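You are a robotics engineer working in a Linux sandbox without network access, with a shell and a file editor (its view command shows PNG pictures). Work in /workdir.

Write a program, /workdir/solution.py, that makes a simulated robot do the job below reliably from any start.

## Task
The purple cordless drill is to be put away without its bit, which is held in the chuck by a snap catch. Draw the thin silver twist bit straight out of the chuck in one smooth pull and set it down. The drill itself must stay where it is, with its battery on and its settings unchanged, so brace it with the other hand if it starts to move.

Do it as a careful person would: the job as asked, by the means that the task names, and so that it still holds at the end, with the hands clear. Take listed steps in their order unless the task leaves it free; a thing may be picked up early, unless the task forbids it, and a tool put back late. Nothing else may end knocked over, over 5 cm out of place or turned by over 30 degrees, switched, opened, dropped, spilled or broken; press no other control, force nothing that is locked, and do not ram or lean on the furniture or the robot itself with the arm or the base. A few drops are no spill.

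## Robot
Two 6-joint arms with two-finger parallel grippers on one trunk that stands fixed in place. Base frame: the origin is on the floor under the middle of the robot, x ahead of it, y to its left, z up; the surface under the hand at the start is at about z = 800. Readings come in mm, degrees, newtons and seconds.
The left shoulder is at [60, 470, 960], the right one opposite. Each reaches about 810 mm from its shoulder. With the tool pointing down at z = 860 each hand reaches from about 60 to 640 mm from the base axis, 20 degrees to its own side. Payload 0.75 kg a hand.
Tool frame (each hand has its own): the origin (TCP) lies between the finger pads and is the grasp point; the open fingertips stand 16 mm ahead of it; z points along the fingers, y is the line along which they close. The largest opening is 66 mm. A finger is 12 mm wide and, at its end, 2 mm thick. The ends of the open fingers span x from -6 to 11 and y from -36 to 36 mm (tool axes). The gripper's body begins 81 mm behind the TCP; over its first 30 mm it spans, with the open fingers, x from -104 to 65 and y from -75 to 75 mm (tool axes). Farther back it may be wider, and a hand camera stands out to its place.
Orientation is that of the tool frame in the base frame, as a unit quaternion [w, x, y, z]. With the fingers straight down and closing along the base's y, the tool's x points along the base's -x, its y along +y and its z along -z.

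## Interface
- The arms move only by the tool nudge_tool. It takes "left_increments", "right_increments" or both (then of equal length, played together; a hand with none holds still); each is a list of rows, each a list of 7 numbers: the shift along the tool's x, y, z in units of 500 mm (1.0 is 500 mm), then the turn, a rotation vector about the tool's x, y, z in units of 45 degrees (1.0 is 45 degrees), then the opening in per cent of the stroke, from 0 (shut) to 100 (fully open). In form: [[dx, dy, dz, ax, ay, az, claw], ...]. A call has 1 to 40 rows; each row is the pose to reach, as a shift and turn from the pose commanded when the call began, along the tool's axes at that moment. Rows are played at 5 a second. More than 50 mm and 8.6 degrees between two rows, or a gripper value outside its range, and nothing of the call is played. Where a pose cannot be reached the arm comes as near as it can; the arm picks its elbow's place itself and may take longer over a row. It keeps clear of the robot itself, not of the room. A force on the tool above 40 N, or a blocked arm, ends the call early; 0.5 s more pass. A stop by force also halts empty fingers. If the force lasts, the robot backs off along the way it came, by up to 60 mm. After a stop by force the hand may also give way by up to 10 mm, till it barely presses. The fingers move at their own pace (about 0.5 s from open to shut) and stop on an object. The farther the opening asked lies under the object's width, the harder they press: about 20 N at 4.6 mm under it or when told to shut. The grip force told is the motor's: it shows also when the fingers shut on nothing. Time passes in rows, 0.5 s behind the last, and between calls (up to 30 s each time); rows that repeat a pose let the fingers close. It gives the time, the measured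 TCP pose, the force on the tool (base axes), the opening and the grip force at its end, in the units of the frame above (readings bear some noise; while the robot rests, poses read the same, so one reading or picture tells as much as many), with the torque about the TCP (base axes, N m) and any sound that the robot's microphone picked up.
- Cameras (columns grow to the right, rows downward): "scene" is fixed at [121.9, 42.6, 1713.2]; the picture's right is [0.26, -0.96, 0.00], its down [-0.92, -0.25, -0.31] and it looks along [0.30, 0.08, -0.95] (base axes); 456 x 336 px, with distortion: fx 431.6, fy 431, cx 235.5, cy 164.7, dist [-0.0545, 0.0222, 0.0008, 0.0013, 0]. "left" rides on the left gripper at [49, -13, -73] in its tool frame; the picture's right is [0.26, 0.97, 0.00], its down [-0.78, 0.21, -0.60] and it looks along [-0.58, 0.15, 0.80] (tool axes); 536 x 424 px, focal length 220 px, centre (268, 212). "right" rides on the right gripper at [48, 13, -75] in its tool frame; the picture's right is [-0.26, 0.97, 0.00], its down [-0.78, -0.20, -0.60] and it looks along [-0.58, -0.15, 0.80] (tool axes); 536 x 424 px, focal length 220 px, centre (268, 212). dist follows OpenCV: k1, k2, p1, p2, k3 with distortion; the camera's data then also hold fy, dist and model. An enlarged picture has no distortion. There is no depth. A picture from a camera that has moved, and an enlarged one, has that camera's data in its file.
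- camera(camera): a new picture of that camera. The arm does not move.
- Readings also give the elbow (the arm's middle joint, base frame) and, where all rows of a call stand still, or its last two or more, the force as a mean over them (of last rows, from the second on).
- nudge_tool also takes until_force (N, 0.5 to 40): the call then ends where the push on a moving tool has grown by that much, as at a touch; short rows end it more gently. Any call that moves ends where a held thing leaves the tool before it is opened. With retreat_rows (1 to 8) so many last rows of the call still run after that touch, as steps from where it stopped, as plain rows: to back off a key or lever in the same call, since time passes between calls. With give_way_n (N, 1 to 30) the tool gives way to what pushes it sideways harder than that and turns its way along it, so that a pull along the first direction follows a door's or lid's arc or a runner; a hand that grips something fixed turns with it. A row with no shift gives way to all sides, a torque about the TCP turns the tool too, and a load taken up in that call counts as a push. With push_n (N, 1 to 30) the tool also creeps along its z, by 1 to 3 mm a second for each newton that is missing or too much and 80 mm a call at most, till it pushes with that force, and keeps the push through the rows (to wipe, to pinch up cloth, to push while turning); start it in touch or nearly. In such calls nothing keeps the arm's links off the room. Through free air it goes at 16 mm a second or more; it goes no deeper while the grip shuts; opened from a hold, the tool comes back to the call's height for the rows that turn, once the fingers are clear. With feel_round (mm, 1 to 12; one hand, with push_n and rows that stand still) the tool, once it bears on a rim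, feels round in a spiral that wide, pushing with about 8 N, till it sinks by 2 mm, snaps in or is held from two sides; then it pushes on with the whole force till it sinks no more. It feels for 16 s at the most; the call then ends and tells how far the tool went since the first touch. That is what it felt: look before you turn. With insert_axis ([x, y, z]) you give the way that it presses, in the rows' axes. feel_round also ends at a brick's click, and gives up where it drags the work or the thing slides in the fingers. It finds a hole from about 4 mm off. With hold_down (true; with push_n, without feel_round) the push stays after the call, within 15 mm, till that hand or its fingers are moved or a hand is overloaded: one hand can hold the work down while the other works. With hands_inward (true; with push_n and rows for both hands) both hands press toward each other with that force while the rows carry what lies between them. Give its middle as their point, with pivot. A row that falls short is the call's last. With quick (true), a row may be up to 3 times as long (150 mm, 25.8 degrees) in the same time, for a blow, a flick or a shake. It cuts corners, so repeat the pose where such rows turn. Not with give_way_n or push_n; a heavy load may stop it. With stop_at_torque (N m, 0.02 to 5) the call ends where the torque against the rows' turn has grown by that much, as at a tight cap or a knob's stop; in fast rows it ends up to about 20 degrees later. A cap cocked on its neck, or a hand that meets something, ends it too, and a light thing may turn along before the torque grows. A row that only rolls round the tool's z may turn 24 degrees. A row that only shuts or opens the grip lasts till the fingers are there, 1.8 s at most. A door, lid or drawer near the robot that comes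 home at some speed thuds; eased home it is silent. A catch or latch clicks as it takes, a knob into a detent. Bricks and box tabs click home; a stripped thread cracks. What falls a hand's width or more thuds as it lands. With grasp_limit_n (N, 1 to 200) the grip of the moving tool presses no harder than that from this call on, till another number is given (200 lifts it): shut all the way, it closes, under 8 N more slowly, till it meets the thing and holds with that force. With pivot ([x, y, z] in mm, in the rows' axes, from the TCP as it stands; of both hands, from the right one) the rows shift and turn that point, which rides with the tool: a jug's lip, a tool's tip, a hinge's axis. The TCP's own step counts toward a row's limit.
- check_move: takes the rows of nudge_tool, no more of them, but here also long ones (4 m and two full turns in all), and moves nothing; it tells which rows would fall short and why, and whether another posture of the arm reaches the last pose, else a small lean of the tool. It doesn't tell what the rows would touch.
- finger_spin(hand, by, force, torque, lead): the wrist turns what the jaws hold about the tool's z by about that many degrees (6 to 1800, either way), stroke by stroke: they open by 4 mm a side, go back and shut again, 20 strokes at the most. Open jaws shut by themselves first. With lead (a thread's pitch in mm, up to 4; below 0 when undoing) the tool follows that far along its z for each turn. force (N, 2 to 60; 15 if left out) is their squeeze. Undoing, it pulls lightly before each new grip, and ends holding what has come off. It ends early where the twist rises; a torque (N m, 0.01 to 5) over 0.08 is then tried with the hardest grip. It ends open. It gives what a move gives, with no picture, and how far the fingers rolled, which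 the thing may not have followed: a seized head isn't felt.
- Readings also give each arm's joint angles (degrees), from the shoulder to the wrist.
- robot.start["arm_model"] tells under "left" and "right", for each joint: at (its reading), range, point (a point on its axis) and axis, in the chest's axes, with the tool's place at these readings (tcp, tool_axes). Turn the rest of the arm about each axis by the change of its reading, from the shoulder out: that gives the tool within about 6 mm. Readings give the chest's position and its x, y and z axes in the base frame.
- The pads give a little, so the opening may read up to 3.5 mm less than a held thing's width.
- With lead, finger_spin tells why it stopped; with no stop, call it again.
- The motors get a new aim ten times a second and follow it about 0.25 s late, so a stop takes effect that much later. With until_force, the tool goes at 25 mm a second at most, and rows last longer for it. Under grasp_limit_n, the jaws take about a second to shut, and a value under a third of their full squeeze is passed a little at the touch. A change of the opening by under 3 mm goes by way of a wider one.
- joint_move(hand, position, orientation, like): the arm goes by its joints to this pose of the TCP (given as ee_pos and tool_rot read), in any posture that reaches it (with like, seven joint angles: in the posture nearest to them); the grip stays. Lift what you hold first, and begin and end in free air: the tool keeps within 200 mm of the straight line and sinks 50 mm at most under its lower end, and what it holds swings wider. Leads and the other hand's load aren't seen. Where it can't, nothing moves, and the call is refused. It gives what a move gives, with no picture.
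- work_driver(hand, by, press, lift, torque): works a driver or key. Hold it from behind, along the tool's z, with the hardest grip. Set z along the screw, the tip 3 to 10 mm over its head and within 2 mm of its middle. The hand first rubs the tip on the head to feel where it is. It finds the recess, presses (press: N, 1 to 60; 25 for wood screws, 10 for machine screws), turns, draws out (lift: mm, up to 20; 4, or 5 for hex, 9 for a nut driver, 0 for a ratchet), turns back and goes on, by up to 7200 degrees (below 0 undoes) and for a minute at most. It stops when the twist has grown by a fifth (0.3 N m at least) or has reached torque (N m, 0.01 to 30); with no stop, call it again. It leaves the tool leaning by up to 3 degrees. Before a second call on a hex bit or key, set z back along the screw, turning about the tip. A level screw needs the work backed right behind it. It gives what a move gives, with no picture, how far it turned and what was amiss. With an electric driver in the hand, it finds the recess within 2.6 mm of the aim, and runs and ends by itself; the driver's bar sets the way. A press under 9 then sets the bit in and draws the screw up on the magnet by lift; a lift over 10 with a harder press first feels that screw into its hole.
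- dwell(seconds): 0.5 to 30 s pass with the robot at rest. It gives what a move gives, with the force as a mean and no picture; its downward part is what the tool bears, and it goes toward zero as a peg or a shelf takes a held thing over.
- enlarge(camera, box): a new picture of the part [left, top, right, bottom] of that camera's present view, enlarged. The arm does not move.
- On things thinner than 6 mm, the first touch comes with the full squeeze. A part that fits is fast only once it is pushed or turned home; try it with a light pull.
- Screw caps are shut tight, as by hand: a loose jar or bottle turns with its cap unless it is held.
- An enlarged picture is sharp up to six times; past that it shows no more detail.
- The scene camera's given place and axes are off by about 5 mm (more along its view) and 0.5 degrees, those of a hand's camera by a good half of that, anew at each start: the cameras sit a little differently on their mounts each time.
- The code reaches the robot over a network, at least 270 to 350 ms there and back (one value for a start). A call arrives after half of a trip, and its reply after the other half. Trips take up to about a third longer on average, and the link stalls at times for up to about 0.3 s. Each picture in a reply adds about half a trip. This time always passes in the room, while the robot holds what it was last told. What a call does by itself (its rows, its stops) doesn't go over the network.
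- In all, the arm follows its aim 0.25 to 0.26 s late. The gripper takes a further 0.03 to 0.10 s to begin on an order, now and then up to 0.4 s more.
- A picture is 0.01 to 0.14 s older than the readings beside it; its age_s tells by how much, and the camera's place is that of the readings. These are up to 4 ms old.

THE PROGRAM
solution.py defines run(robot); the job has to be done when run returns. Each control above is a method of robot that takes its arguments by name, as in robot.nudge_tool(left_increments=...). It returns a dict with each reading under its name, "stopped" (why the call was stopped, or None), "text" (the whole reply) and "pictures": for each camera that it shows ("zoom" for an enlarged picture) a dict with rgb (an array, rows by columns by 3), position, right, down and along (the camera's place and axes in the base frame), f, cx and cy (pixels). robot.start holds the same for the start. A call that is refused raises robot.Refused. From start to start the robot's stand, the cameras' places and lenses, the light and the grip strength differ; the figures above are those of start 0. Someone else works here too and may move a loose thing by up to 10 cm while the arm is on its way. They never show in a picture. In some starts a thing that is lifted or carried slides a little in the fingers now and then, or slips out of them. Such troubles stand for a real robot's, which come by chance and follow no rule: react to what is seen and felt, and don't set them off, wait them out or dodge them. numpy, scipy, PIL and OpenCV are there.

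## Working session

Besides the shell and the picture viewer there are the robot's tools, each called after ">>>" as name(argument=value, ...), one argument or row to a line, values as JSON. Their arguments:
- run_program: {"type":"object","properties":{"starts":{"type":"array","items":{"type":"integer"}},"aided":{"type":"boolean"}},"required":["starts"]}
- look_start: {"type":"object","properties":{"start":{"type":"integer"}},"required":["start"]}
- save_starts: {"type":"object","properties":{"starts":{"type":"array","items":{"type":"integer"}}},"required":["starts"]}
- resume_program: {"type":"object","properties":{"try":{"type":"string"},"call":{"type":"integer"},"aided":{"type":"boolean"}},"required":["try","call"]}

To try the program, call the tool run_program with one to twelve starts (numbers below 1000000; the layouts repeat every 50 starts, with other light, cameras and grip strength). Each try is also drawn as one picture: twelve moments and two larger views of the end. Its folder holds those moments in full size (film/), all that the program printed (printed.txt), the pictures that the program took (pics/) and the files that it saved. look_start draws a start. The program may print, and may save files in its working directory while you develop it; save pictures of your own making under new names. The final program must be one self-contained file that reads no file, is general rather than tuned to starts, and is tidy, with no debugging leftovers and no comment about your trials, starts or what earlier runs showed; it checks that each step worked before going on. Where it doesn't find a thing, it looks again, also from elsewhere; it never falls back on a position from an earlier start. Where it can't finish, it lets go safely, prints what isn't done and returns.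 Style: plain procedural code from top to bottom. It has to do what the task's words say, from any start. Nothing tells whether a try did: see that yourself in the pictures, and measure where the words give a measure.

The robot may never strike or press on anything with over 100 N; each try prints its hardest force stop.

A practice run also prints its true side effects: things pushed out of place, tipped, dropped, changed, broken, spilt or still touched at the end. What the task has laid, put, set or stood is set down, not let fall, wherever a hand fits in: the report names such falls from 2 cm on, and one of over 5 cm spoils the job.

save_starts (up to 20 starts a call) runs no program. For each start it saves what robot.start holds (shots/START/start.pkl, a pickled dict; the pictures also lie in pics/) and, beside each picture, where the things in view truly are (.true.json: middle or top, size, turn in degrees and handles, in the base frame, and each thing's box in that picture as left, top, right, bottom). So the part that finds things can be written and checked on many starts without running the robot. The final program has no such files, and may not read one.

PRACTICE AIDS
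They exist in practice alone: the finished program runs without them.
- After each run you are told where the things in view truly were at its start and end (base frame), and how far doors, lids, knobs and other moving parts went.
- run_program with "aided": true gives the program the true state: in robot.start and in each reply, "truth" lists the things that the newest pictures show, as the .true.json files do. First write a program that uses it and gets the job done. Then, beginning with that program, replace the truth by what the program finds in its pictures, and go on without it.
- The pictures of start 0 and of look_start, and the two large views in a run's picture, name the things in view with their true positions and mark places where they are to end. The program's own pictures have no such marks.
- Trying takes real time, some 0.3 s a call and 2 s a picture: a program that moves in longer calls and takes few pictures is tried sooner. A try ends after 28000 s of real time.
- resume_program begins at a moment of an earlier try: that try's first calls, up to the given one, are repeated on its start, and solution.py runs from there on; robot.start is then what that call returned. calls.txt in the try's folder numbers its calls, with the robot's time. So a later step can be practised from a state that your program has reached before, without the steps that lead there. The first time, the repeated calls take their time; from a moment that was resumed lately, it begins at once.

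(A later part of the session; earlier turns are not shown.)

View /workdir/tmp/m0.png

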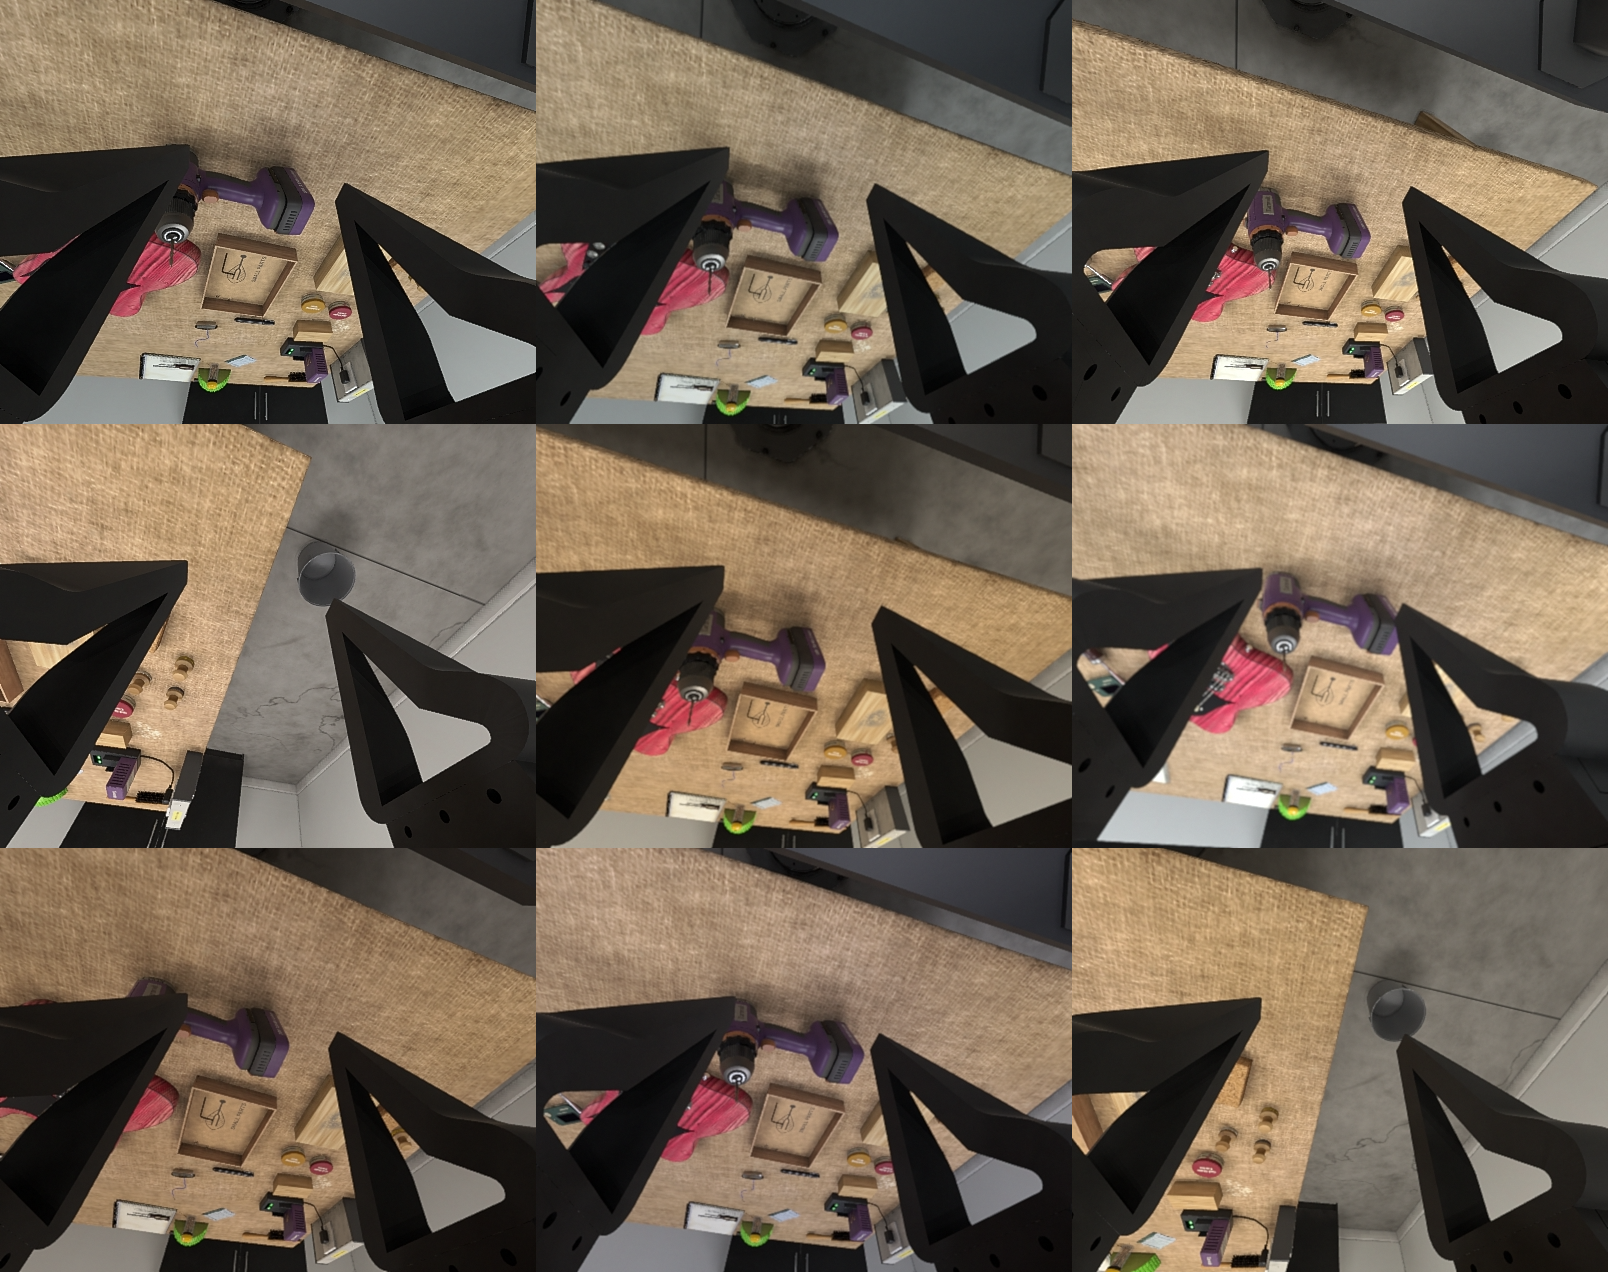

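>>> save_starts(
  starts=[20,21,22,23,24,25,26,27,28,29,30,31,32,33,34,35,36,37,38,39],
)

```text
shots/20: start.pkl, pics/000_scene.true.json, pics/000_right.true.json, pics/000_left.true.json
shots/21: start.pkl, pics/000_scene.true.json, pics/000_right.true.json, pics/000_left.true.json
shots/22: start.pkl, pics/000_scene.true.json, pics/000_right.true.json, pics/000_left.true.json
shots/23: start.pkl, pics/000_scene.true.json, pics/000_right.true.json, pics/000_left.true.json
shots/24: start.pkl, pics/000_scene.true.json, pics/000_right.true.json, pics/000_left.true.json
shots/25: start.pkl, pics/000_scene.true.json, pics/000_right.true.json, pics/000_left.true.json
shots/26: start.pkl, pics/000_scene.true.json, pics/000_right.true.json, pics/000_left.true.json
shots/27: start.pkl, pics/000_scene.true.json, pics/000_right.true.json, pics/000_left.true.json
shots/28: start.pkl, pics/000_scene.true.json, pics/000_right.true.json, pics/000_left.true.json
shots/29: start.pkl, pics/000_scene.true.json, pics/000_right.true.json, pics/000_left.true.json
shots/30: start.pkl, pics/000_scene.true.json, pics/000_right.true.json, pics/000_left.true.json
shots/31: start.pkl, pics/000_scene.true.json, pics/000_right.true.json, pics/000_left.true.json
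shots/32: start.pkl, pics/000_scene.true.json, pics/000_right.true.json, pics/000_left.true.json
shots/33: start.pkl, pics/000_scene.true.json, pics/000_right.true.json, pics/000_left.true.json
shots/34: start.pkl, pics/000_scene.true.json, pics/000_right.true.json, pics/000_left.true.json
shots/35: start.pkl, pics/000_scene.true.json, pics/000_right.true.json, pics/000_left.true.json
shots/36: start.pkl, pics/000_scene.true.json, pics/000_right.true.json, pics/000_left.true.json
shots/37: start.pkl, pics/000_scene.true.json, pics/000_right.true.json, pics/000_left.true.json
shots/38: start.pkl, pics/000_scene.true.json, pics/000_right.true.json, pics/000_left.true.json
shots/39: start.pkl, pics/000_scene.true.json, pics/000_right.true.json, pics/000_left.true.json
```

>>> save_starts(
  starts=[40,41,42,43,44,45,46,47,48,49],
)

```text
shots/40: start.pkl, pics/000_scene.true.json, pics/000_right.true.json, pics/000_left.true.json
shots/41: start.pkl, pics/000_scene.true.json, pics/000_right.true.json, pics/000_left.true.json
shots/42: start.pkl, pics/000_scene.true.json, pics/000_right.true.json, pics/000_left.true.json
shots/43: start.pkl, pics/000_scene.true.json, pics/000_right.true.json, pics/000_left.true.json
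shots/44: start.pkl, pics/000_scene.true.json, pics/000_right.true.json, pics/000_left.true.json
shots/45: start.pkl, pics/000_scene.true.json, pics/000_right.true.json, pics/000_left.true.json
shots/46: start.pkl, pics/000_scene.true.json, pics/000_right.true.json, pics/000_left.true.json
shots/47: start.pkl, pics/000_scene.true.json, pics/000_right.true.json, pics/000_left.true.json
shots/48: start.pkl, pics/000_scene.true.json, pics/000_right.true.json, pics/000_left.true.json
shots/49: start.pkl, pics/000_scene.true.json, pics/000_right.true.json, pics/000_left.true.json
```

```bash
cd /workdir; python3 -c "
import pickle,json,numpy as np,collections
C=collections.defaultdict(list)
for i in range(50):
    s=pickle.load(open(f'shots/{i}/start.pkl','rb'))
    T={}
    for c in ['scene','left','right']:
        for t in json.load(open(f'shots/{i}/pics/000_{c}.true.json'))['things']: T.setdefault(t['name'],t)
    d=T['cordless drill']
    C[(tuple(d['centre']),d['yaw'],d['tilt'])].append(i)
    if i>=20: print(i,np.round(s['left_ee_pos']),np.round(s['right_ee_pos']),s['pictures']['scene']['position'].round(),s['pictures']['scene']['f'], s['pictures']['left']['f'])
for k,v in C.items(): print(k,v)
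"
```

```text
20 [ 262.  124. 1100.] [ 273.  -98. 1100.] [ 552. -125. 1689.] 431.6 220.3
21 [ 309.  174. 1100.] [ 281.  -74. 1098.] [ 504. -146. 1699.] 431.6 220.3
22 [ 356.  280. 1100.] [ 288.  -33. 1099.] [ 417.   84. 1733.] 431.6 220.3
23 [ 302.  744. 1087.] [ 268. -110. 1100.] [ 558.  314. 1959.] 367.8 220.3
24 [ 310.  172. 1100.] [ 280.  -78. 1098.] [ 104.    5. 1708.] 431.6 220.3
25 [ 312.  167. 1100.] [ 273.  -99. 1100.] [ 235.  -38. 1735.] 431.6 220.3
26 [ 264.  120. 1100.] [ 272. -100. 1126.] [ 551.  -45. 1702.] 431.6 220.3
27 [ 302.  185. 1100.] [ 271. -104. 1099.] [ 611.  -10. 1701.] 431.6 220.3
28 [ 336.  250. 1101.] [ 285.  -53. 1098.] [ 159.   27. 1703.] 431.6 220.3
29 [ 238.  671. 1120.] [ 280.  -75. 1100.] [ 613.  106. 1878.] 431.6 220.3
30 [ 304.  742. 1084.] [ 274.  -94. 1100.] [ 592.  306. 1967.] 369.7 220.3
31 [ 274.  225. 1150.] [ 284.  -63. 1099.] [ 482.   77. 1730.] 431.6 220.3
32 [ 302.  744. 1086.] [ 284.  -61. 1098.] [ 542.  195. 1915.] 431.6 220.3
33 [ 304.  741. 1089.] [ 277.  -86. 1099.] [ -76.  499. 2229.] 431.6 220.3
34 [ 334.  253. 1100.] [ 288.  -36. 1098.] [ 170.   93. 1711.] 431.6 220.3
35 [ 302.  744. 1086.] [ 270. -104. 1100.] [ 597.  455. 1935.] 384.9 220.3
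36 [ 294.  196. 1100.] [ 279.  -80. 1100.] [ 318.   83. 1733.] 431.6 220.3
37 [ 270.  230. 1144.] [ 280.  -75. 1099.] [ 399.   77. 1742.] 431.6 220.3
38 [ 302.  744. 1090.] [ 284.  -59. 1099.] [ 626.  466. 1898.] 373.5 220.3
39 [ 321.  269. 1130.] [ 279.  -79. 1099.] [ 443.  109. 1732.] 431.6 220.3
40 [ 296.  195. 1100.] [ 283.  -64. 1099.] [ 427.   89. 1733.] 431.6 220.3
41 [ 334.  252. 1100.] [ 288.  -37. 1098.] [ 108.   42. 1685.] 431.6 220.3
42 [ 310.  173. 1100.] [ 268. -110. 1100.] [ 503.  224. 1694.] 431.6 220.3
43 [ 376.  302. 1100.] [ 278.  -80. 1099.] [ 576.  126. 1712.] 431.6 220.3
44 [ 302.  744. 1087.] [ 269. -108. 1099.] [ 650.  462. 1915.] 381.4 220.3
45 [ 301.  188. 1101.] [ 287.  -45. 1099.] [ 498.  141. 1724.] 431.6 220.3
46 [ 310.  173. 1138.] [ 272. -101. 1100.] [ 594.   18. 1693.] 431.6 220.3
47 [ 341.  242. 1101.] [ 287.  -42. 1098.] [ 132.  224. 1687.] 431.6 220.3
48 [ 302.  744. 1086.] [ 275.  -92. 1099.] [ 135.  311. 1948.] 395.9 220.3
49 [ 302.  744. 1091.] [ 283.  -64. 1099.] [ 680.  204. 2247.] 431.6 220.3
((415.0, 123.0, 862.0), -92.0, 14) [0, 6, 12, 18, 24]
((415.0, 73.0, 862.0), -92.0, 14) [1, 7, 13, 19, 25]
((465.0, 73.0, 862.0), -92.0, 14) [2, 8, 14, 20, 26]
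((515.0, 123.0, 862.0), -92.0, 14) [3, 9, 15, 21, 27, 30, 33, 36]
((465.0, 173.0, 862.0), -92.0, 14) [4, 10, 16, 22, 28, 31, 34, 37, 39, 41, 43, 45, 47]
((465.0, 123.0, 862.0), -92.0, 14) [5, 11, 17, 23, 29, 32, 35, 38, 40, 42, 44, 46, 48, 49]
```

```bash
mkdir -p /workdir/dev; cd /workdir/dev; cat > kin.py <<'E'
import numpy as np, pickle
from scipy.spatial.transform import Rotation as Rot
from scipy.optimize import least_squares
S=pickle.load(open('/workdir/shots/0/start.pkl','rb'))
def fk(hand,q,full=False):
    m=S['arm_model'][hand]; R=np.eye(3); t=np.zeros(3); pts=[]
    for j in range(7):
        a=np.array(m['axis'][j]); p=np.array(m['point'][j])
        pts.append(R@p+t+[0,0,960])
        if np.linalg.norm(a)<.5: continue
        Rj=Rot.from_rotvec(a/np.linalg.norm(a)*np.radians(q[j]-m['at'][j])).as_matrix()
        t=t+R@(p-Rj@p); R=R@Rj
    P=R@np.array(m['tcp'])+t+[0,0,960]; A=R@np.array(m['tool_axes']).T
    return (P,A,pts) if full else (P,A)
def ik(hand,P,A,q0=None):
    m=S['arm_model'][hand]; idx=[0,1,3,4,5,6]
    q0=np.array(m['at'] if q0 is None else q0,float)
    lo=np.array([m['range'][j][0] for j in idx]);hi=np.array([m['range'][j][1] for j in idx])
    def f(x):
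        q=np.zeros(7);q[idx]=x;p,a=fk(hand,q)
        return np.r_[p-P,200*Rot.from_matrix(a@A.T).as_rotvec()]
    r=least_squares(f,np.clip(q0[idx],lo+.1,hi-.1),bounds=(lo,hi))
    q=np.zeros(7);q[idx]=r.x
    return q,np.linalg.norm(r.fun)
def frame(z,x):
    z=np.array(z,float);z/=np.linalg.norm(z);x=np.array(x,float);x=x-z*(x@z);x/=np.linalg.norm(x)
    return np.column_stack([x,np.cross(z,x),z])
E
python3 - <<'E'
from kin import *
np.set_printoptions(precision=0,suppress=True)
ax=np.array([.008,.245,.969])
for B in [(416,52),(516,102),(466,152),(590,170),(530,230),(340,0)]:
  P=np.array([*B,1010.])
  for hand,sh in(('right',(60,-470)),('left',(60,470))):
    d=np.r_[P[:2]-sh,0];d/=np.linalg.norm(d)
    out=[]
    for ang in (90,70,45,0):
      h=d-ax*(d@ax);h/=np.linalg.norm(h)
      z=h*np.sin(np.radians(ang))-ax*np.cos(np.radians(ang))
      A=frame(z,-ax-h*.5 if ang<90 else -ax)
      q,e=ik(hand,P,A); out.append(f'{ang}:{q[[0,1,3,4,5,6]]} e{e:.0f}')
    print(B,hand,*out)
E
```

```text
(416, 52) right 90:[ 56.  25.  96.   7. -20. -14.] e0 70:[ 57.  24.  84. -23.  15.  16.] e0 45:[58. 36. 53. -9. 59.  3.] e0 0:[ 58.  57.  11.  -8. 108.  -1.] e82
(416, 52) left 90:[ 51.  23. 120.   3. -63.   8.] e0 70:[ 49.  13. 118.  -5. -31.  13.] e0 45:[ 47.  10. 104.  38.  13. -31.] e0 0:[46. 33. 52. 10. 85. -3.] e0
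(516, 102) right 90:[ 52.  43.  64.  21.  -6. -30.] e0 70:[ 53.  47.  44. -12.  30.   3.] e0 45:[54. 60. 11. -9. 68. -1.] e37 0:[54. 59. 11. -9. 91. -1.] e147
(516, 102) left 90:[ 40.  26. 111.   3. -56.   9.] e0 70:[ 38.  18. 109.  -8. -25.  18.] e0 45:[ 36.  17.  93.  31.  19. -22.] e0 0:[ 35.  55.  11.  12. 105.   1.] e2
(466, 152) right 90:[ 57.  46.  58.  43.  -3. -50.] e0 70:[58. 53. 34. -9. 36.  1.] e0 45:[59. 61. 11. -8. 66. -1.] e47 0:[59. 59. 11. -8. 90. -1.] e156
(466, 152) left 90:[ 39.  17. 128.   3. -63.  10.] e0 70:[ 37.   7. 125.  -7. -31.  17.] e0 45:[ 34.   5. 110.  41.  15. -34.] e0 0:[33. 27. 63. 12. 83. -5.] e0
(590, 170) right 90:[51. 70. 14. -7. 15. -2.] e34 70:[51. 68. 11. -8. 34. -1.] e61 45:[52. 65. 11. -9. 51. -1.] e110 0:[53. 62. 11. -9. 75. -1.] e214
(590, 170) left 90:[ 30.  28. 106.   3. -50.  11.] e0 70:[ 28.  21. 102. -13. -20.  24.] e0 45:[ 26.  22.  85.  27.  24. -17.] e0 0:[ 25.  56.  11.  14. 102.   1.] e22
(530, 230) right 90:[57. 70. 14. -6. 14. -1.] e47 70:[57. 68. 11. -7. 33. -1.] e73 45:[57. 65. 11. -8. 50. -1.] e121 0:[58. 62. 11. -8. 74. -1.] e224
(530, 230) left 90:[ 28.  17. 125.   2. -58.  11.] e0 70:[ 25.   8. 121. -11. -26.  22.] e0 45:[ 23.   7. 106.  37.  19. -28.] e0 0:[22. 32. 54. 13. 89. -4.] e0
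(340, 0) right 90:[ 60.  12. 117.   5. -27. -11.] e0 70:[ 61.   9. 106. -39.   9.  34.] e0 45:[ 62.  17.  83. -10.  48.   5.] e0 0:[ 62.  56.  11.  -8. 121.  -1.] e25
(340, 0) left 90:[ 60.  24. 120.   3. -66.   6.] e0 70:[ 59.  13. 119.  -3. -34.  10.] e0 45:[ 57.  10. 106.  38.  10. -33.] e0 0:[56. 31. 55.  8. 82. -3.] e0
```

```bash
cd /workdir/dev; cat > lib0.py <<'E'
import numpy as np, pickle
from scipy.spatial.transform import Rotation as Rot
np.set_printoptions(precision=1,suppress=True,linewidth=160)
def unit(v):
    v=np.asarray(v,float); return v/np.linalg.norm(v)
def frame(z,x):
    z=unit(z);x=np.array(x,float);x=unit(x-z*(x@z))
    return np.column_stack([x,np.cross(z,x),z])
def q2m(q): return Rot.from_quat([q[1],q[2],q[3],q[0]]).as_matrix()
def m2q(m):
    q=Rot.from_matrix(m).as_quat(); return [float(q[3]),float(q[0]),float(q[1]),float(q[2])]
def pose(r,h): return np.array(r[h+'_ee_pos'],float),q2m(r[h+'_tool_rot'])
class St: pass
def init(robot):
    s=St(); s.robot=robot; s.r=robot.start; s.cmd={h:pose(s.r,h) for h in('left','right')}; s.claw={'left':100,'right':100}; s.log=[]; return s
def show(s,h,tag=''):
    r=s.r;p,A=pose(r,h);cp,cA=s.cmd[h]
    print(f"{tag} t={r['time']} {h} pos",p,'err',p-cp,'rot err',np.degrees(Rot.from_matrix(A@cA.T).as_rotvec()),'F',r[h+'_wrist_force'],'w',r[h+'_gripper_width'],r[h+'_gripper_force'],'q',np.round(r[h+'_joint angles']),'stop',r['stopped'])
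def rows_to(s,h,P,A,claw,step=40,astep=7,hold=0):
    p,a=s.cmd[h]; d=a.T@(np.array(P)-p); rv=np.degrees(Rot.from_matrix(a.T@A).as_rotvec())
    n=max(1,int(np.ceil(max(np.linalg.norm(d)/step,np.linalg.norm(rv)/astep))))
    rows=[[*(d*k/n/500),*(rv*k/n/45),claw] for k in range(1,n+1)]
    return [[float(v) for v in r] for r in rows+[rows[-1]]*hold]
def move(s,h,P,A=None,claw=None,step=40,astep=7,hold=0,tag='',**kw):
    if A is None: A=s.cmd[h][1]
    if claw is None: claw=s.claw[h]
    s.claw[h]=claw
    s.r=s.robot.nudge_tool(**{h+'_increments':rows_to(s,h,P,A,claw,step,astep,hold)},**kw)
    s.cmd[h]=(np.array(P,float),A); show(s,h,tag); return s.r
def snap(s,c,tag=''):
    r=s.robot.camera(camera=c); s.log.append((tag,r)); return r
def zoom(s,c,box,tag=''):
    r=s.robot.enlarge(camera=c,box=box); s.log.append((tag,r)); return r
def truth(r,name):
    for t in r.get('truth',[]):
        if t['name']==name: return t
def project(p,X):
    d=np.asarray(X,float)-p['position']; z=d@p['along']
    return np.stack([p['cx']+p['f']*(d@p['right'])/z,p['cy']+p['f']*(d@p['down'])/z],-1)
E
cat > e1.py <<'E'
def run(robot):
    s=init(robot)
    print(robot.start.keys())
    ch=truth(robot.start,'drill chuck'); N=np.array(ch['pivot']); ax=unit([.0085,.245,.9695])
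    r=move(s,'right',[250,-300,1100],tag='right away'); print(r['text']); print(r.keys(), list(r['pictures']))
    G=N+ax*22
    A=frame(np.cross(ax,np.cross([1,0,0],ax)),-ax)
    Ad=frame([.5,0,-.87],[-1,0,0])
    move(s,'left',G+[-100,0,90],Ad,hold=2,tag='above')
    snap(s,'left');snap(s,'scene')
    Ad=frame([.87,0,-.5],-ax)
    move(s,'left',G+[-80,0,30],Ad,hold=2,tag='60')
    snap(s,'left')
    move(s,'left',G+[-40,0,10],Ad,hold=2,tag='60 near')
    snap(s,'left')
    move(s,'left',G-A[:,2]*60,A,hold=2,tag='90')
    snap(s,'left')
    move(s,'left',G-A[:,2]*25,A,hold=2,tag='90')
    r=snap(s,'left'); print(r['text'])
    u=project(r['pictures']['left'],N)
    r=zoom(s,'left',[int(u[0]-80),int(u[1]-80),int(u[0]+80),int(u[1]+80)]); print(r['text'],{k:(v.shape if k=='rgb' else v) for k,v in r['pictures']['zoom'].items()})
    move(s,'left',G-A[:,2]*25,A,claw=0,hold=2,tag='shut')
    snap(s,'left')
    pickle.dump(s.log,open('log.pkl','wb'))
E
cat lib0.py e1.py > ../solution.py
```

```text
(no output)
```

>>> run_program(
  starts=[5],
  aided=true,
)

```text
start 5: the program ran to its end; ended at 19 s after 15 calls; force stops 0; side effects: none; picture: runs/005_start5/film.png
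truly, at the start (base frame, mm): drill chuck middle [466.0, 90.0, 963.0], turned to -0.0 degrees (shut 0.0, open 360.0); drill clutch ring middle [465.0, 83.0, 933.0], turned to 300.0 degrees (shut 0.0, open 300.0); drill trigger middle [466.0, 121.0, 897.0], slid to -0.0 (shut 0.0, open 8.0); drill direction switch middle [470.0, 100.0, 887.0], slid to -4.0 (shut -4.0, open 4.0); drill gear switch middle [464.0, 37.0, 898.0], slid to 0.0 (shut 0.0, open 10.0); cordless drill middle [465.0, 123.0, 862.0], turned -92.0 degrees; drill battery middle [470.0, 239.0, 859.0], turned -92.0 degrees; battery latch middle [508.0, 234.0, 889.0], turned to -0.0 degrees (shut 0.0, open 10.0); guitar tone knob middle [620.0, -133.0, 853.0], turned to 150.0 degrees (shut 0.0, open 300.0); guitar volume knob middle [648.0, -149.0, 853.0], turned to 0.0 degrees (shut 0.0, open 300.0)
truly, at the end (base frame, mm): drill chuck middle [466.0, 90.0, 963.0], turned to -0.0 degrees (shut 0.0, open 360.0); twist bit middle [466.0, 100.0, 1001.0], turned -92.0 degrees; drill clutch ring middle [465.0, 83.0, 933.0], turned to 300.0 degrees (shut 0.0, open 300.0); drill trigger middle [466.0, 121.0, 897.0], slid to -0.0 (shut 0.0, open 8.0); drill direction switch middle [470.0, 100.0, 887.0], slid to -4.0 (shut -4.0, open 4.0); drill gear switch middle [464.0, 37.0, 898.0], slid to 0.0 (shut 0.0, open 10.0); cordless drill middle [465.0, 123.0, 862.0], turned -92.0 degrees; battery latch middle [508.0, 234.0, 889.0], turned to -0.0 degrees (shut 0.0, open 10.0); drill battery middle [470.0, 239.0, 859.0], turned -92.0 degrees; guitar tone knob middle [620.0, -133.0, 853.0], turned to 150.0 degrees (shut 0.0, open 300.0); guitar volume knob middle [648.0, -149.0, 853.0], turned to 0.0 degrees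 (shut 0.0, open 300.0); pickup selector switch middle [677.0, -163.0, 858.0], turned to -28.0 degrees (shut -28.0, open 28.0); parts tray middle [772.0, 224.0, 820.0], turned -93.0 degrees
truly, parts that move: drill chuck turns from 0 (shut) to 360 (open) degrees: -0 at the start, -0 to -0 on the way, -0 at the end; drill clutch ring turns from 0 (shut) to 300 (open) degrees: 300 at the start, 300 to 300 on the way, 300 at the end; drill trigger slides from 0 (shut) to 8 (open) mm: -0 at the start, -0 to -0 on the way, -0 at the end; drill direction switch slides from -4 (shut) to 4 (open) mm: -4 at the start, -4 to -4 on the way, -4 at the end; drill gear switch slides from 0 (shut) to 10 (open) mm: 0 at the start, 0 to 0 on the way, 0 at the end; battery latch turns from 0 (shut) to 10 (open) degrees: -0 at the start, -0 to -0 on the way, -0 at the end; guitar tone knob turns from 0 (shut) to 300 (open) degrees: 150 at the start, 150 to 150 on the way, 150 at the end; guitar volume knob turns from 0 (shut) to 300 (open) degrees: 0 at the start, 0 to 0 on the way, 0 at the end
189.2, 1099.8]
left_tool_rot: [-0.003, 0.001, 1.0, 0.004]
left_wrist_force: [3.1, -3.4, 3.7]
left_ft_torque: [0.13, 0.24, -0.04]
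left_gripper_width: 66.1
left_gripper_force: 0.1
left_joint angles: [49.5, 2.9, 0.0, 78.9, 0.0, 98.9, 49.4]
left_elbow: [109.1, 412.8, 1258.6]
right_ee_pos: [251.8, -297.2, 1099.1]
right_tool_rot: [-0.005, -0.002, 1.0, -0.001]
right_wrist_force: [8.1, 7.4, 6.7]
right_ft_torque: [0.12, -0.26, -0.06]
right_gripper_width: 66.3
right_gripper_force: 0.1
right_joint angles: [41.8, -18.3, 0.0, 101.5, 0.3, 97.3, 41.6]
right_elbow: [30.9, -493.2, 1262.4]
right joints allow a turn about the tool's z of: [130.0, -210.0]
chest position: [-0.2, 0.0, 960.1]
chest axes: [[1.0, 0.0, 0.0], [0.0, 1.0, 0.0], [0.0, 0.0, 1.0]]
dict_keys(['stopped', 'text', 'time', 'left_ee_pos', 'left_tool_rot', 'left_wrist_force', 'left_ft_torque', 'left_gripper_width', 'left_gripper_force', 'left_joint angles', 'left_elbow', 'right_ee_pos', 'right_tool_rot', 'right_wrist_force', 'right_ft_torque', 'right_gripper_width', 'right_gripper_force', 'right_joint angles', 'right_elbow', "right joints allow a turn about the tool's z of", 'chest position', 'chest axes', 'truth', 'pictures']) []
above t=4.3 left pos [ 363.9  105.7 1104.7] err [-2.3  2.3  1.4] rot err [ 0.   0.3 -0.1] F [-8.6, 16.4, -8.7] w 66.1 0.0 q [ 61.  12.   0.  71. -26.  82.  61.] stop None
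60 t=7.8 left pos [ 387.2  103.9 1047.1] err [1.  0.5 3.8] rot err [-0.6  0.1  0.2] F [2.3, -4.4, 6.6] w 66.1 0.0 q [ 67.  10.   0.  98. -65.  61. 113.] stop None
60 near t=10.2 left pos [ 423.7  105.7 1024.1] err [-2.5  2.3  0.8] rot err [-0.2  0.3  0.1] F [-8.8, 12.5, -0.8] w 66.1 0.0 q [ 62.  14.   0.  97. -67.  56. 113.] stop None
90 t=13.2 left pos [ 407.5  103.9 1020.3] err [1.3 0.4 6.5] rot err [-0.6  0.   0.2] F [2.4, -2.8, 5.4] w 66.1 0.0 q [  68.   22.    0.  109. -104.   73.  147.] stop None
90 t=15.2 left pos [ 440.   106.4 1015.7] err [-1.2  3.   2.2] rot err [-0.1  0.3  0.4] F [-8.1, 13.1, 1.7] w 66.1 0.1 q [  64.   24.    0.  106. -107.   70.  147.] stop None
taken
2.65 times; it has an f, cx and cy of its own {'position': array([364.9,  80.3, 973.2]), 'right': array([-0. ,  0.9, -0.5]), 'down': array([-0.6,  0.4,  0.7]), 'along': array([0.8, 0.3, 0.5]), 'f': 583.9, 'cx': 238.8, 'cy': 450.5, 'age_s': 0.092, 'rgb': (424, 536, 3)}
shut t=18.4 left pos [ 440.7  105.3 1016. ] err [-0.5  1.9  2.5] rot err [-0.1  0.1  0. ] F [-5.3, 9.7, 3.0] w 0.0 25.3 q [  64.   24.    0.  106. -107.   70.  147.] stop None
```

```bash
cd /workdir; ls -R runs/005_start5 | head -50; cat runs/005_start5/calls.txt | cut -c1-150; cat > dev/mont.py <<'E'
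import sys,cv2,numpy as np
def mont(ims,out,cols=3):
    h=max(i.shape[0] for i in ims);w=max(i.shape[1] for i in ims)
    ims=[cv2.copyMakeBorder(i,0,h-i.shape[0],0,w-i.shape[1],cv2.BORDER_CONSTANT) for i in ims]
    while len(ims)%cols: ims.append(np.zeros_like(ims[0]))
    cv2.imwrite(out,np.vstack([np.hstack(ims[r:r+cols]) for r in range(0,len(ims),cols)]))
if __name__=='__main__':
    mont([cv2.imread(f) for f in sys.argv[2:]],'/workdir/tmp/m.png',int(sys.argv[1]))
E
python3 dev/mont.py 3 $(ls runs/005_start5/pics/*.png | grep -v 000_)
```

```text
runs/005_start5:
calls.txt
film
film.png
log.pkl
pics
printed.txt
solution.py

runs/005_start5/film:
00_0s.png
01_0s.png
02_5s.png
03_5s.png
04_5s.png
05_11s.png
06_11s.png
07_17s.png
08_17s.png
09_17s.png
10_19s.png
11_19s.png

runs/005_start5/pics:
000_left.json
000_left.png
000_right.json
000_right.png
000_scene.json
000_scene.png
003_left.json
003_left.png
004_scene.json
004_scene.png
006_left.json
006_left.png
008_left.json
008_left.png
011_left.json
011_left.png
013_left.json
013_left.png
014_zoom.json
014_zoom.png
017_left.json
017_left.png
1 2.0 s nudge_tool
2 4.3 s nudge_tool
3 4.7 s camera
4 5.3 s camera
5 7.8 s nudge_tool
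6 8.3 s camera
7 10.2 s nudge_tool
8 10.6 s camera
9 13.2 s nudge_tool
10 13.5 s camera
11 15.2 s nudge_tool
12 15.6 s camera
13 16.2 s enlarge
14 18.4 s nudge_tool
15 18.8 s camera
```

View /workdir/tmp/m.png

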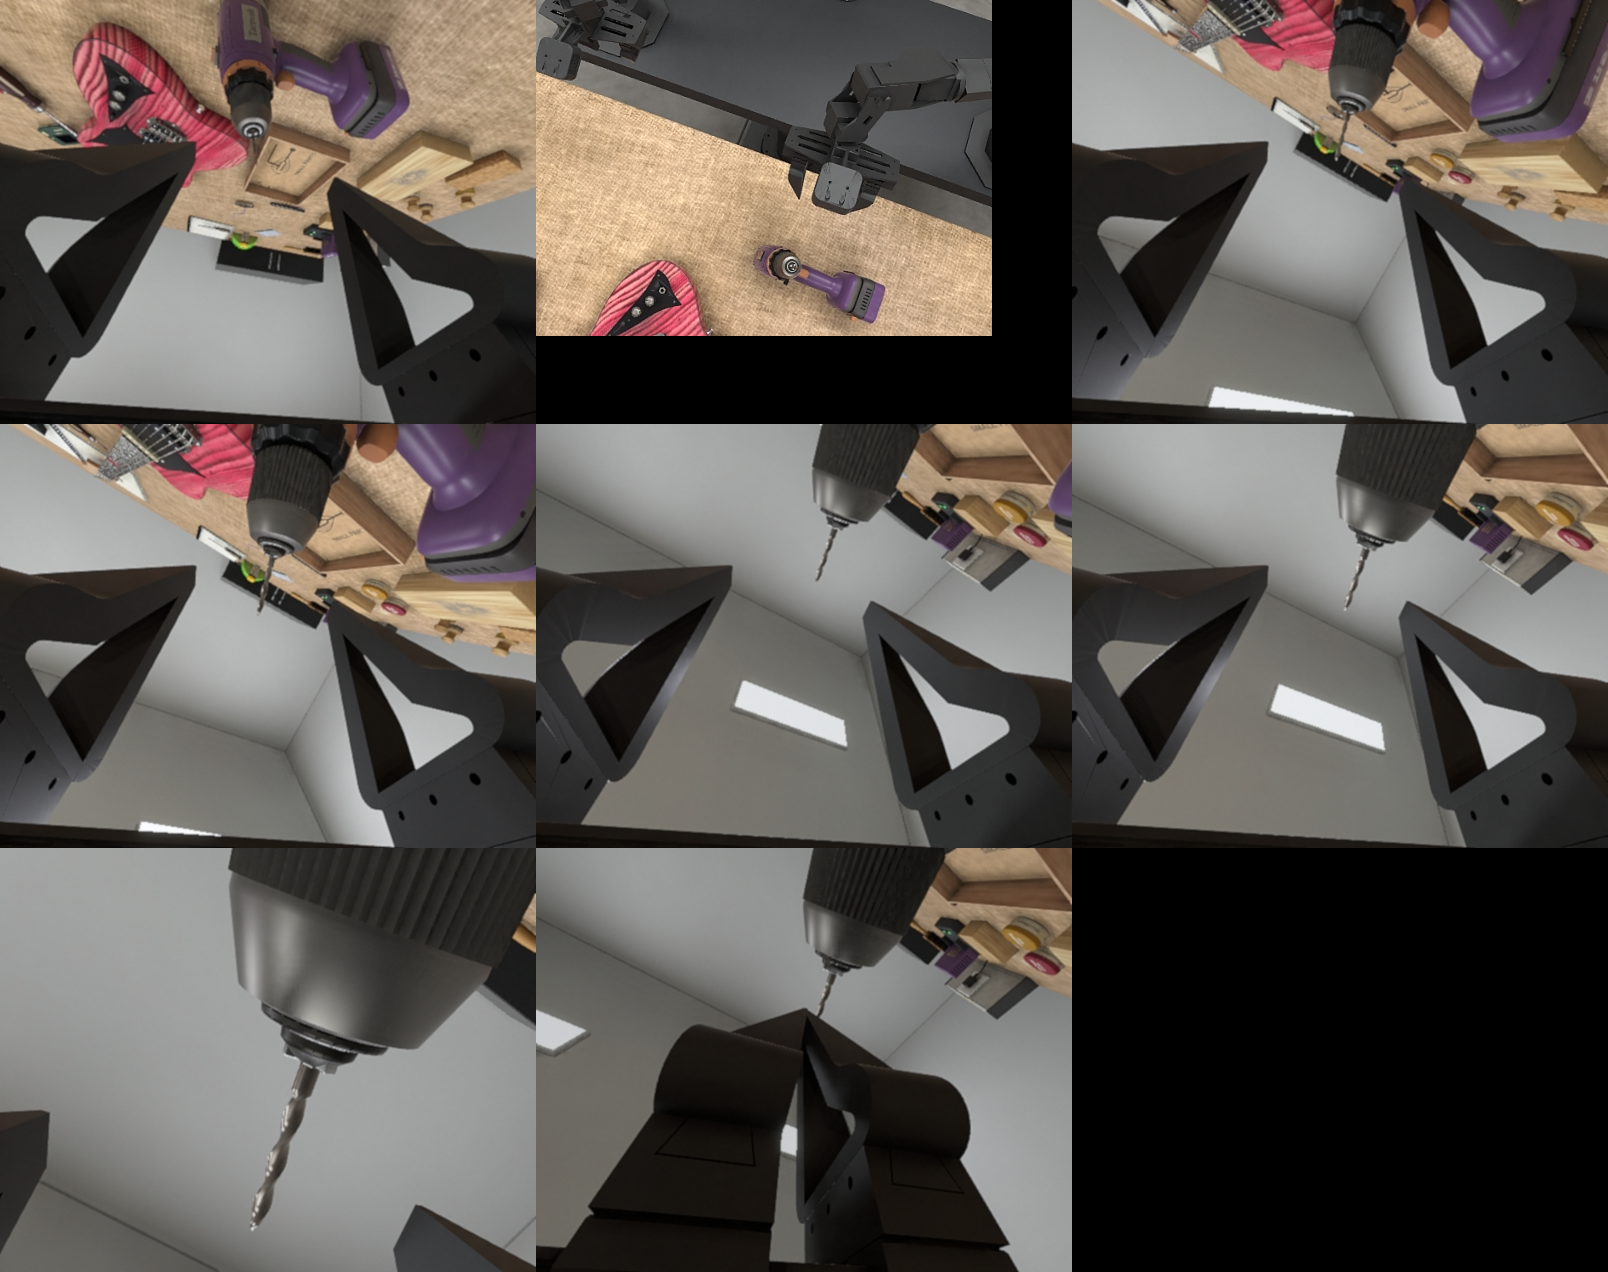

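```bash
cd /workdir/dev; cat > v1.py <<'E'
from lib0 import *
import cv2
from mont import mont
log=pickle.load(open('../runs/005_start5/log.pkl','rb'))
N=np.array([466,98,992.]);ax=unit([.0085,.245,.9695])
ims=[]
for tag,r in log:
    for c,p in r['pictures'].items():
        if c=='scene':continue
        im=p['rgb'][:,:,::-1].copy()
        for t in (-30,0,36):
            u=project(p,N+ax*t);cv2.circle(im,tuple(np.round(u).astype(int)),3,(0,255,0),1)
        P,A=pose(r,'left');w=r['left_gripper_width']/2
        for y in(-w,w):
          for x in (-6,6,11):
            for z in (0,16):
              u=project(p,P+A@[x,y,z]);cv2.circle(im,tuple(np.round(u).astype(int)),1,(0,0,255) if z else (255,255,0),-1)
        ims.append(im)
        print(c,A.T@(p['position']-P),(A.T@p['right']*100),(A.T@p['down']*100),(A.T@p['along']*100),p['f'],p['cx'],p['cy'])
mont([ims[0],ims[2],ims[4],ims[6]],'../tmp/m.png',2)
E
python3 v1.py
```

```text
Traceback (most recent call last):
  File "/workdir/dev/v1.py", line 13, in <module>
    P,A=pose(r,'left');w=r['left_gripper_width']/2
        ~~~~^^^^^^^^^^
  File "/workdir/dev/lib0.py", line 12, in pose
    def pose(r,h): return np.array(r[h+'_ee_pos'],float),q2m(r[h+'_tool_rot'])
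                                   ~^^^^^^^^^^^^^
KeyError: 'left_ee_pos'
```

View /workdir/tmp/m.png

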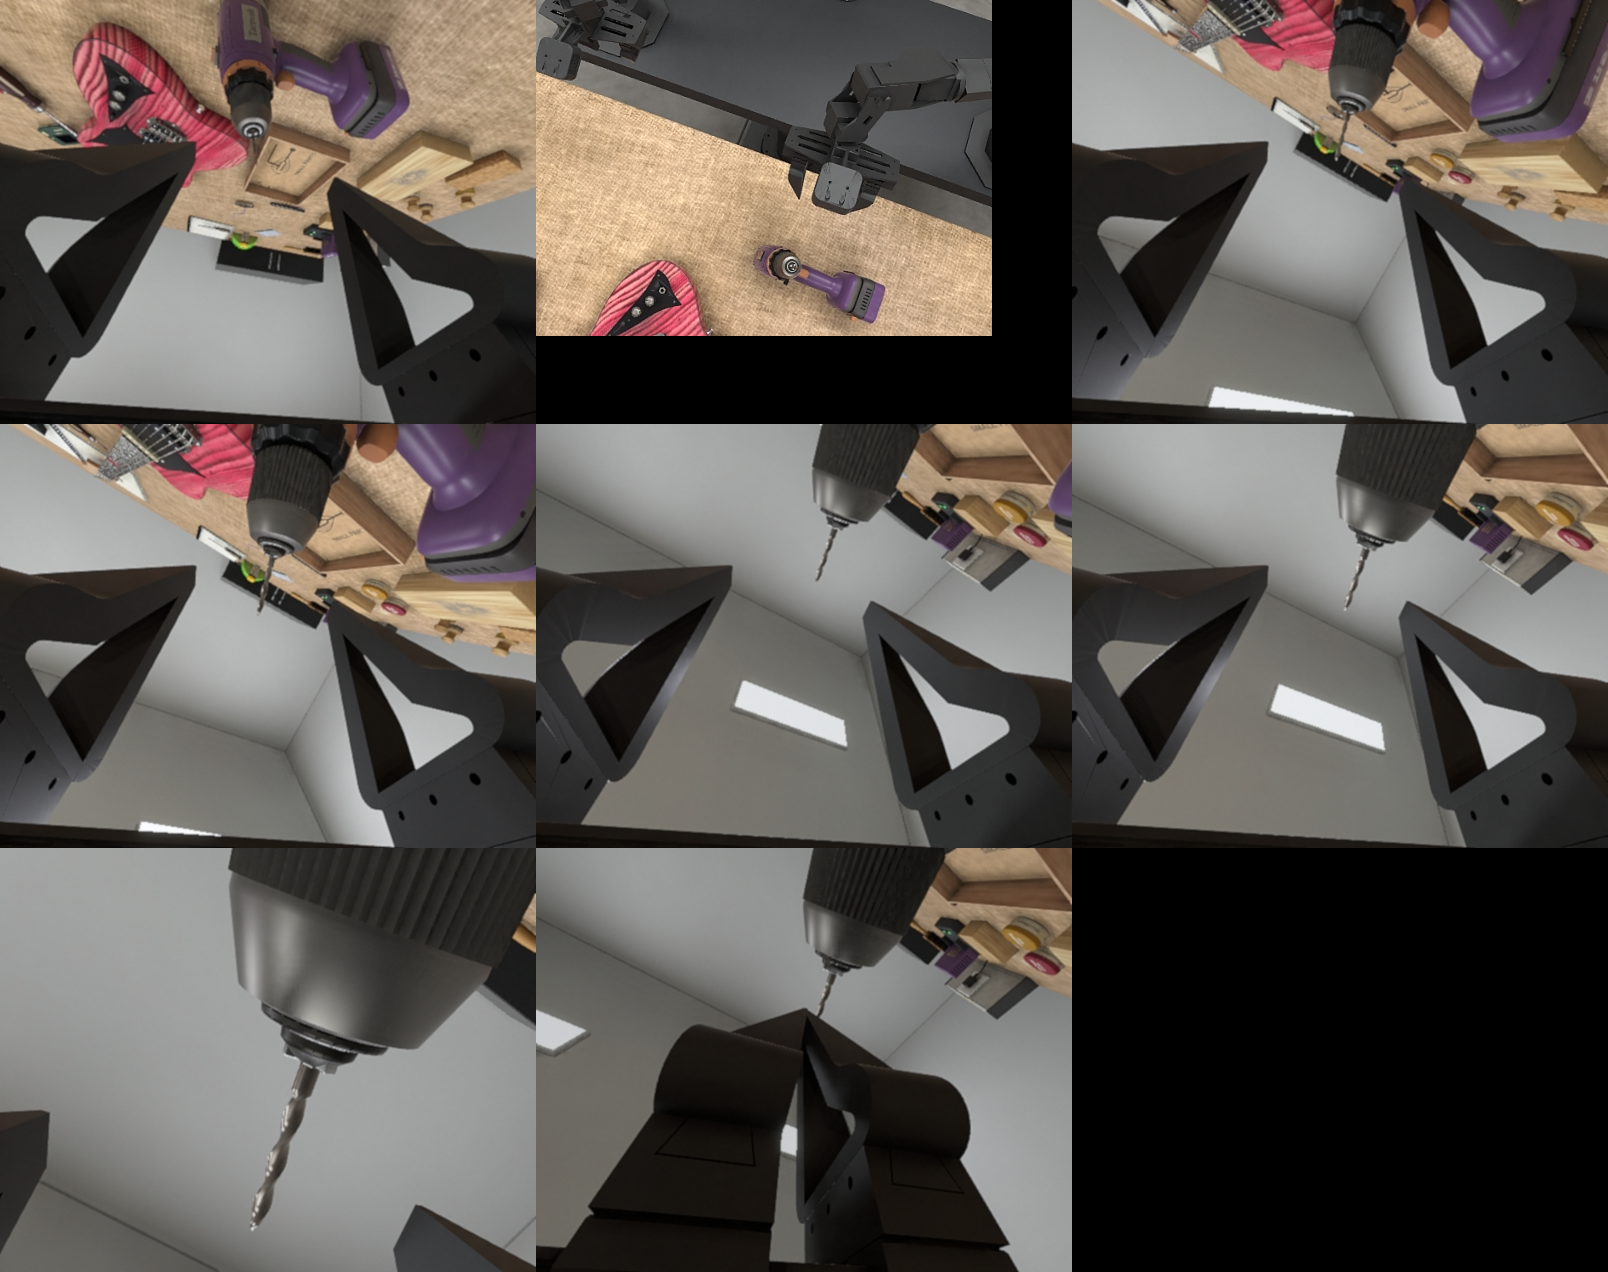

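```bash
cd /workdir/dev; cat > v1.py <<'E'
from lib0 import *
import cv2
from mont import mont
np.set_printoptions(precision=3)
for i in (0,1,5,7):
  S=pickle.load(open(f'../shots/{i}/start.pkl','rb'))
  for h in('left','right'):
    p=S['pictures'][h];P,A=pose(S,h);C=np.column_stack([p['right'],p['down'],p['along']])
    print(i,h,A.T@(p['position']-P),(A.T@C).T.ravel())
S=pickle.load(open(f'../shots/5/start.pkl','rb'));p=S['pictures']['left'];P,A=pose(S,'left');C=np.column_stack([p['right'],p['down'],p['along']])
tc=A.T@(p['position']-P);Rc=A.T@C
log=pickle.load(open('../runs/005_start5/log.pkl','rb'))
N=np.array([466,98,992.]);ax=unit([.0085,.245,.9695])
ims=[]
for k,(tag,r) in enumerate(log):
    for c,p in r['pictures'].items():
        if c=='scene':continue
        im=p['rgb'][:,:,::-1].copy()
        for t in (-30,0,36):
            u=project(p,N+ax*t);cv2.circle(im,tuple(np.round(u).astype(int)),3,(0,255,0),1)
        A=np.column_stack([p['right'],p['down'],p['along']])@Rc.T;P=p['position']-A@tc;w=33 if k<len(log)-1 else 0
        for y in(-w,w):
          for x in (-6,6,11):
            for z in (0,16):
              u=project(p,P+A@[x,y,z]);cv2.circle(im,tuple(np.round(u).astype(int)),1,(0,0,255) if z else (255,255,0),-1)
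        ims.append(im[:280,100:440])
mont([ims[0],ims[2],ims[4],ims[6]],'../tmp/m.png',4)
E
python3 v1.py
```

```text
0 left [ 50.76 -12.07 -72.92] [ 0.256  0.967  0.001 -0.775  0.206 -0.598 -0.578  0.152  0.802]
0 right [ 49.092  13.16  -73.845] [-0.257  0.966  0.001 -0.775 -0.205 -0.598 -0.578 -0.155  0.801]
1 left [ 49.349 -11.402 -74.747] [ 0.257  0.966 -0.    -0.776  0.206 -0.596 -0.576  0.154  0.803]
1 right [ 48.617  13.855 -74.151] [-0.256  0.967  0.    -0.776 -0.205 -0.596 -0.576 -0.153  0.803]
5 left [ 48.221 -14.496 -74.93 ] [ 0.257  0.966 -0.001 -0.777  0.206 -0.595 -0.575  0.154  0.804]
5 right [ 48.469  11.855 -74.036] [-0.255  0.967  0.    -0.776 -0.205 -0.597 -0.577 -0.153  0.802]
7 left [ 47.049 -13.252 -74.755] [ 0.256  0.967  0.002 -0.775  0.207 -0.597 -0.578  0.151  0.802]
7 right [ 48.993  13.015 -73.111] [-0.255  0.967  0.002 -0.775 -0.203 -0.598 -0.578 -0.154  0.802]
```

View /workdir/tmp/m.png

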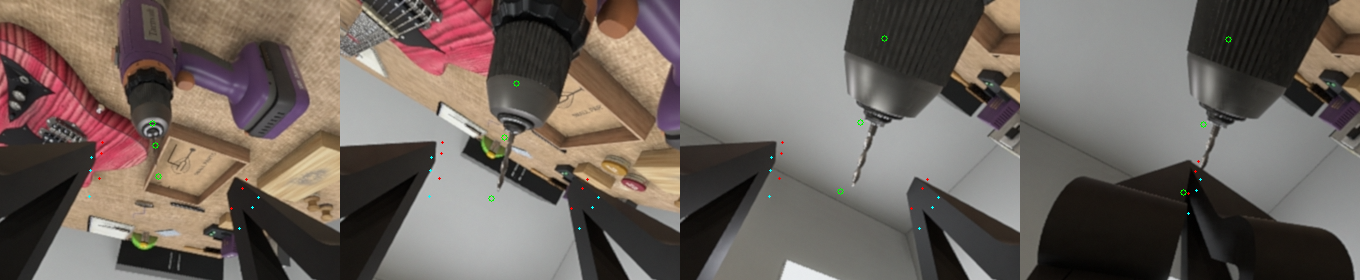

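```bash
cd /workdir/dev; cat > e2.py <<'E'
def tr(r):
    for n in ('cordless drill','twist bit','drill chuck'):
        t=truth(r,n)
        if t: print('    ',n,t['centre'],t.get('yaw'),t.get('tilt'),t.get('axis'),t.get('now'))
def run(robot):
    s=init(robot)
    ch=truth(robot.start,'drill chuck'); N=np.array(ch['pivot']); ax=unit([.0085,.245,.9695])
    r=move(s,'right',[250,-300,1100],tag='right away')
    G=N+ax*22
    A=frame(np.cross(ax,np.cross([1,0,0],ax)),-ax)
    move(s,'left',G+[-100,0,90],frame([.5,0,-.87],[-1,0,0]),tag='above')
    move(s,'left',G-A[:,2]*60,A,hold=2,tag='90')
    P=G-A[:,2]*4+A[:,1]*5
    move(s,'left',P,A,claw=40,hold=2,step=15,tag='90')
    snap(s,'left')
    move(s,'left',P,A,claw=0,hold=4,tag='shut')
    tr(snap(s,'left'))
    for k in range(1,9):
        r=move(s,'left',P+ax*4*k,hold=2,tag='pull'); print([l for l in r['text'].split('\n') if not l.startswith(('left','right','chest','time'))])
        tr(snap(s,'left'))
    move(s,'left',P+ax*70,hold=2,tag='pull')
    tr(snap(s,'left'));tr(snap(s,'scene'))
    pickle.dump(s.log,open('log.pkl','wb'))
E
cat lib0.py e2.py > ../solution.py
```

```text
(no output)
```

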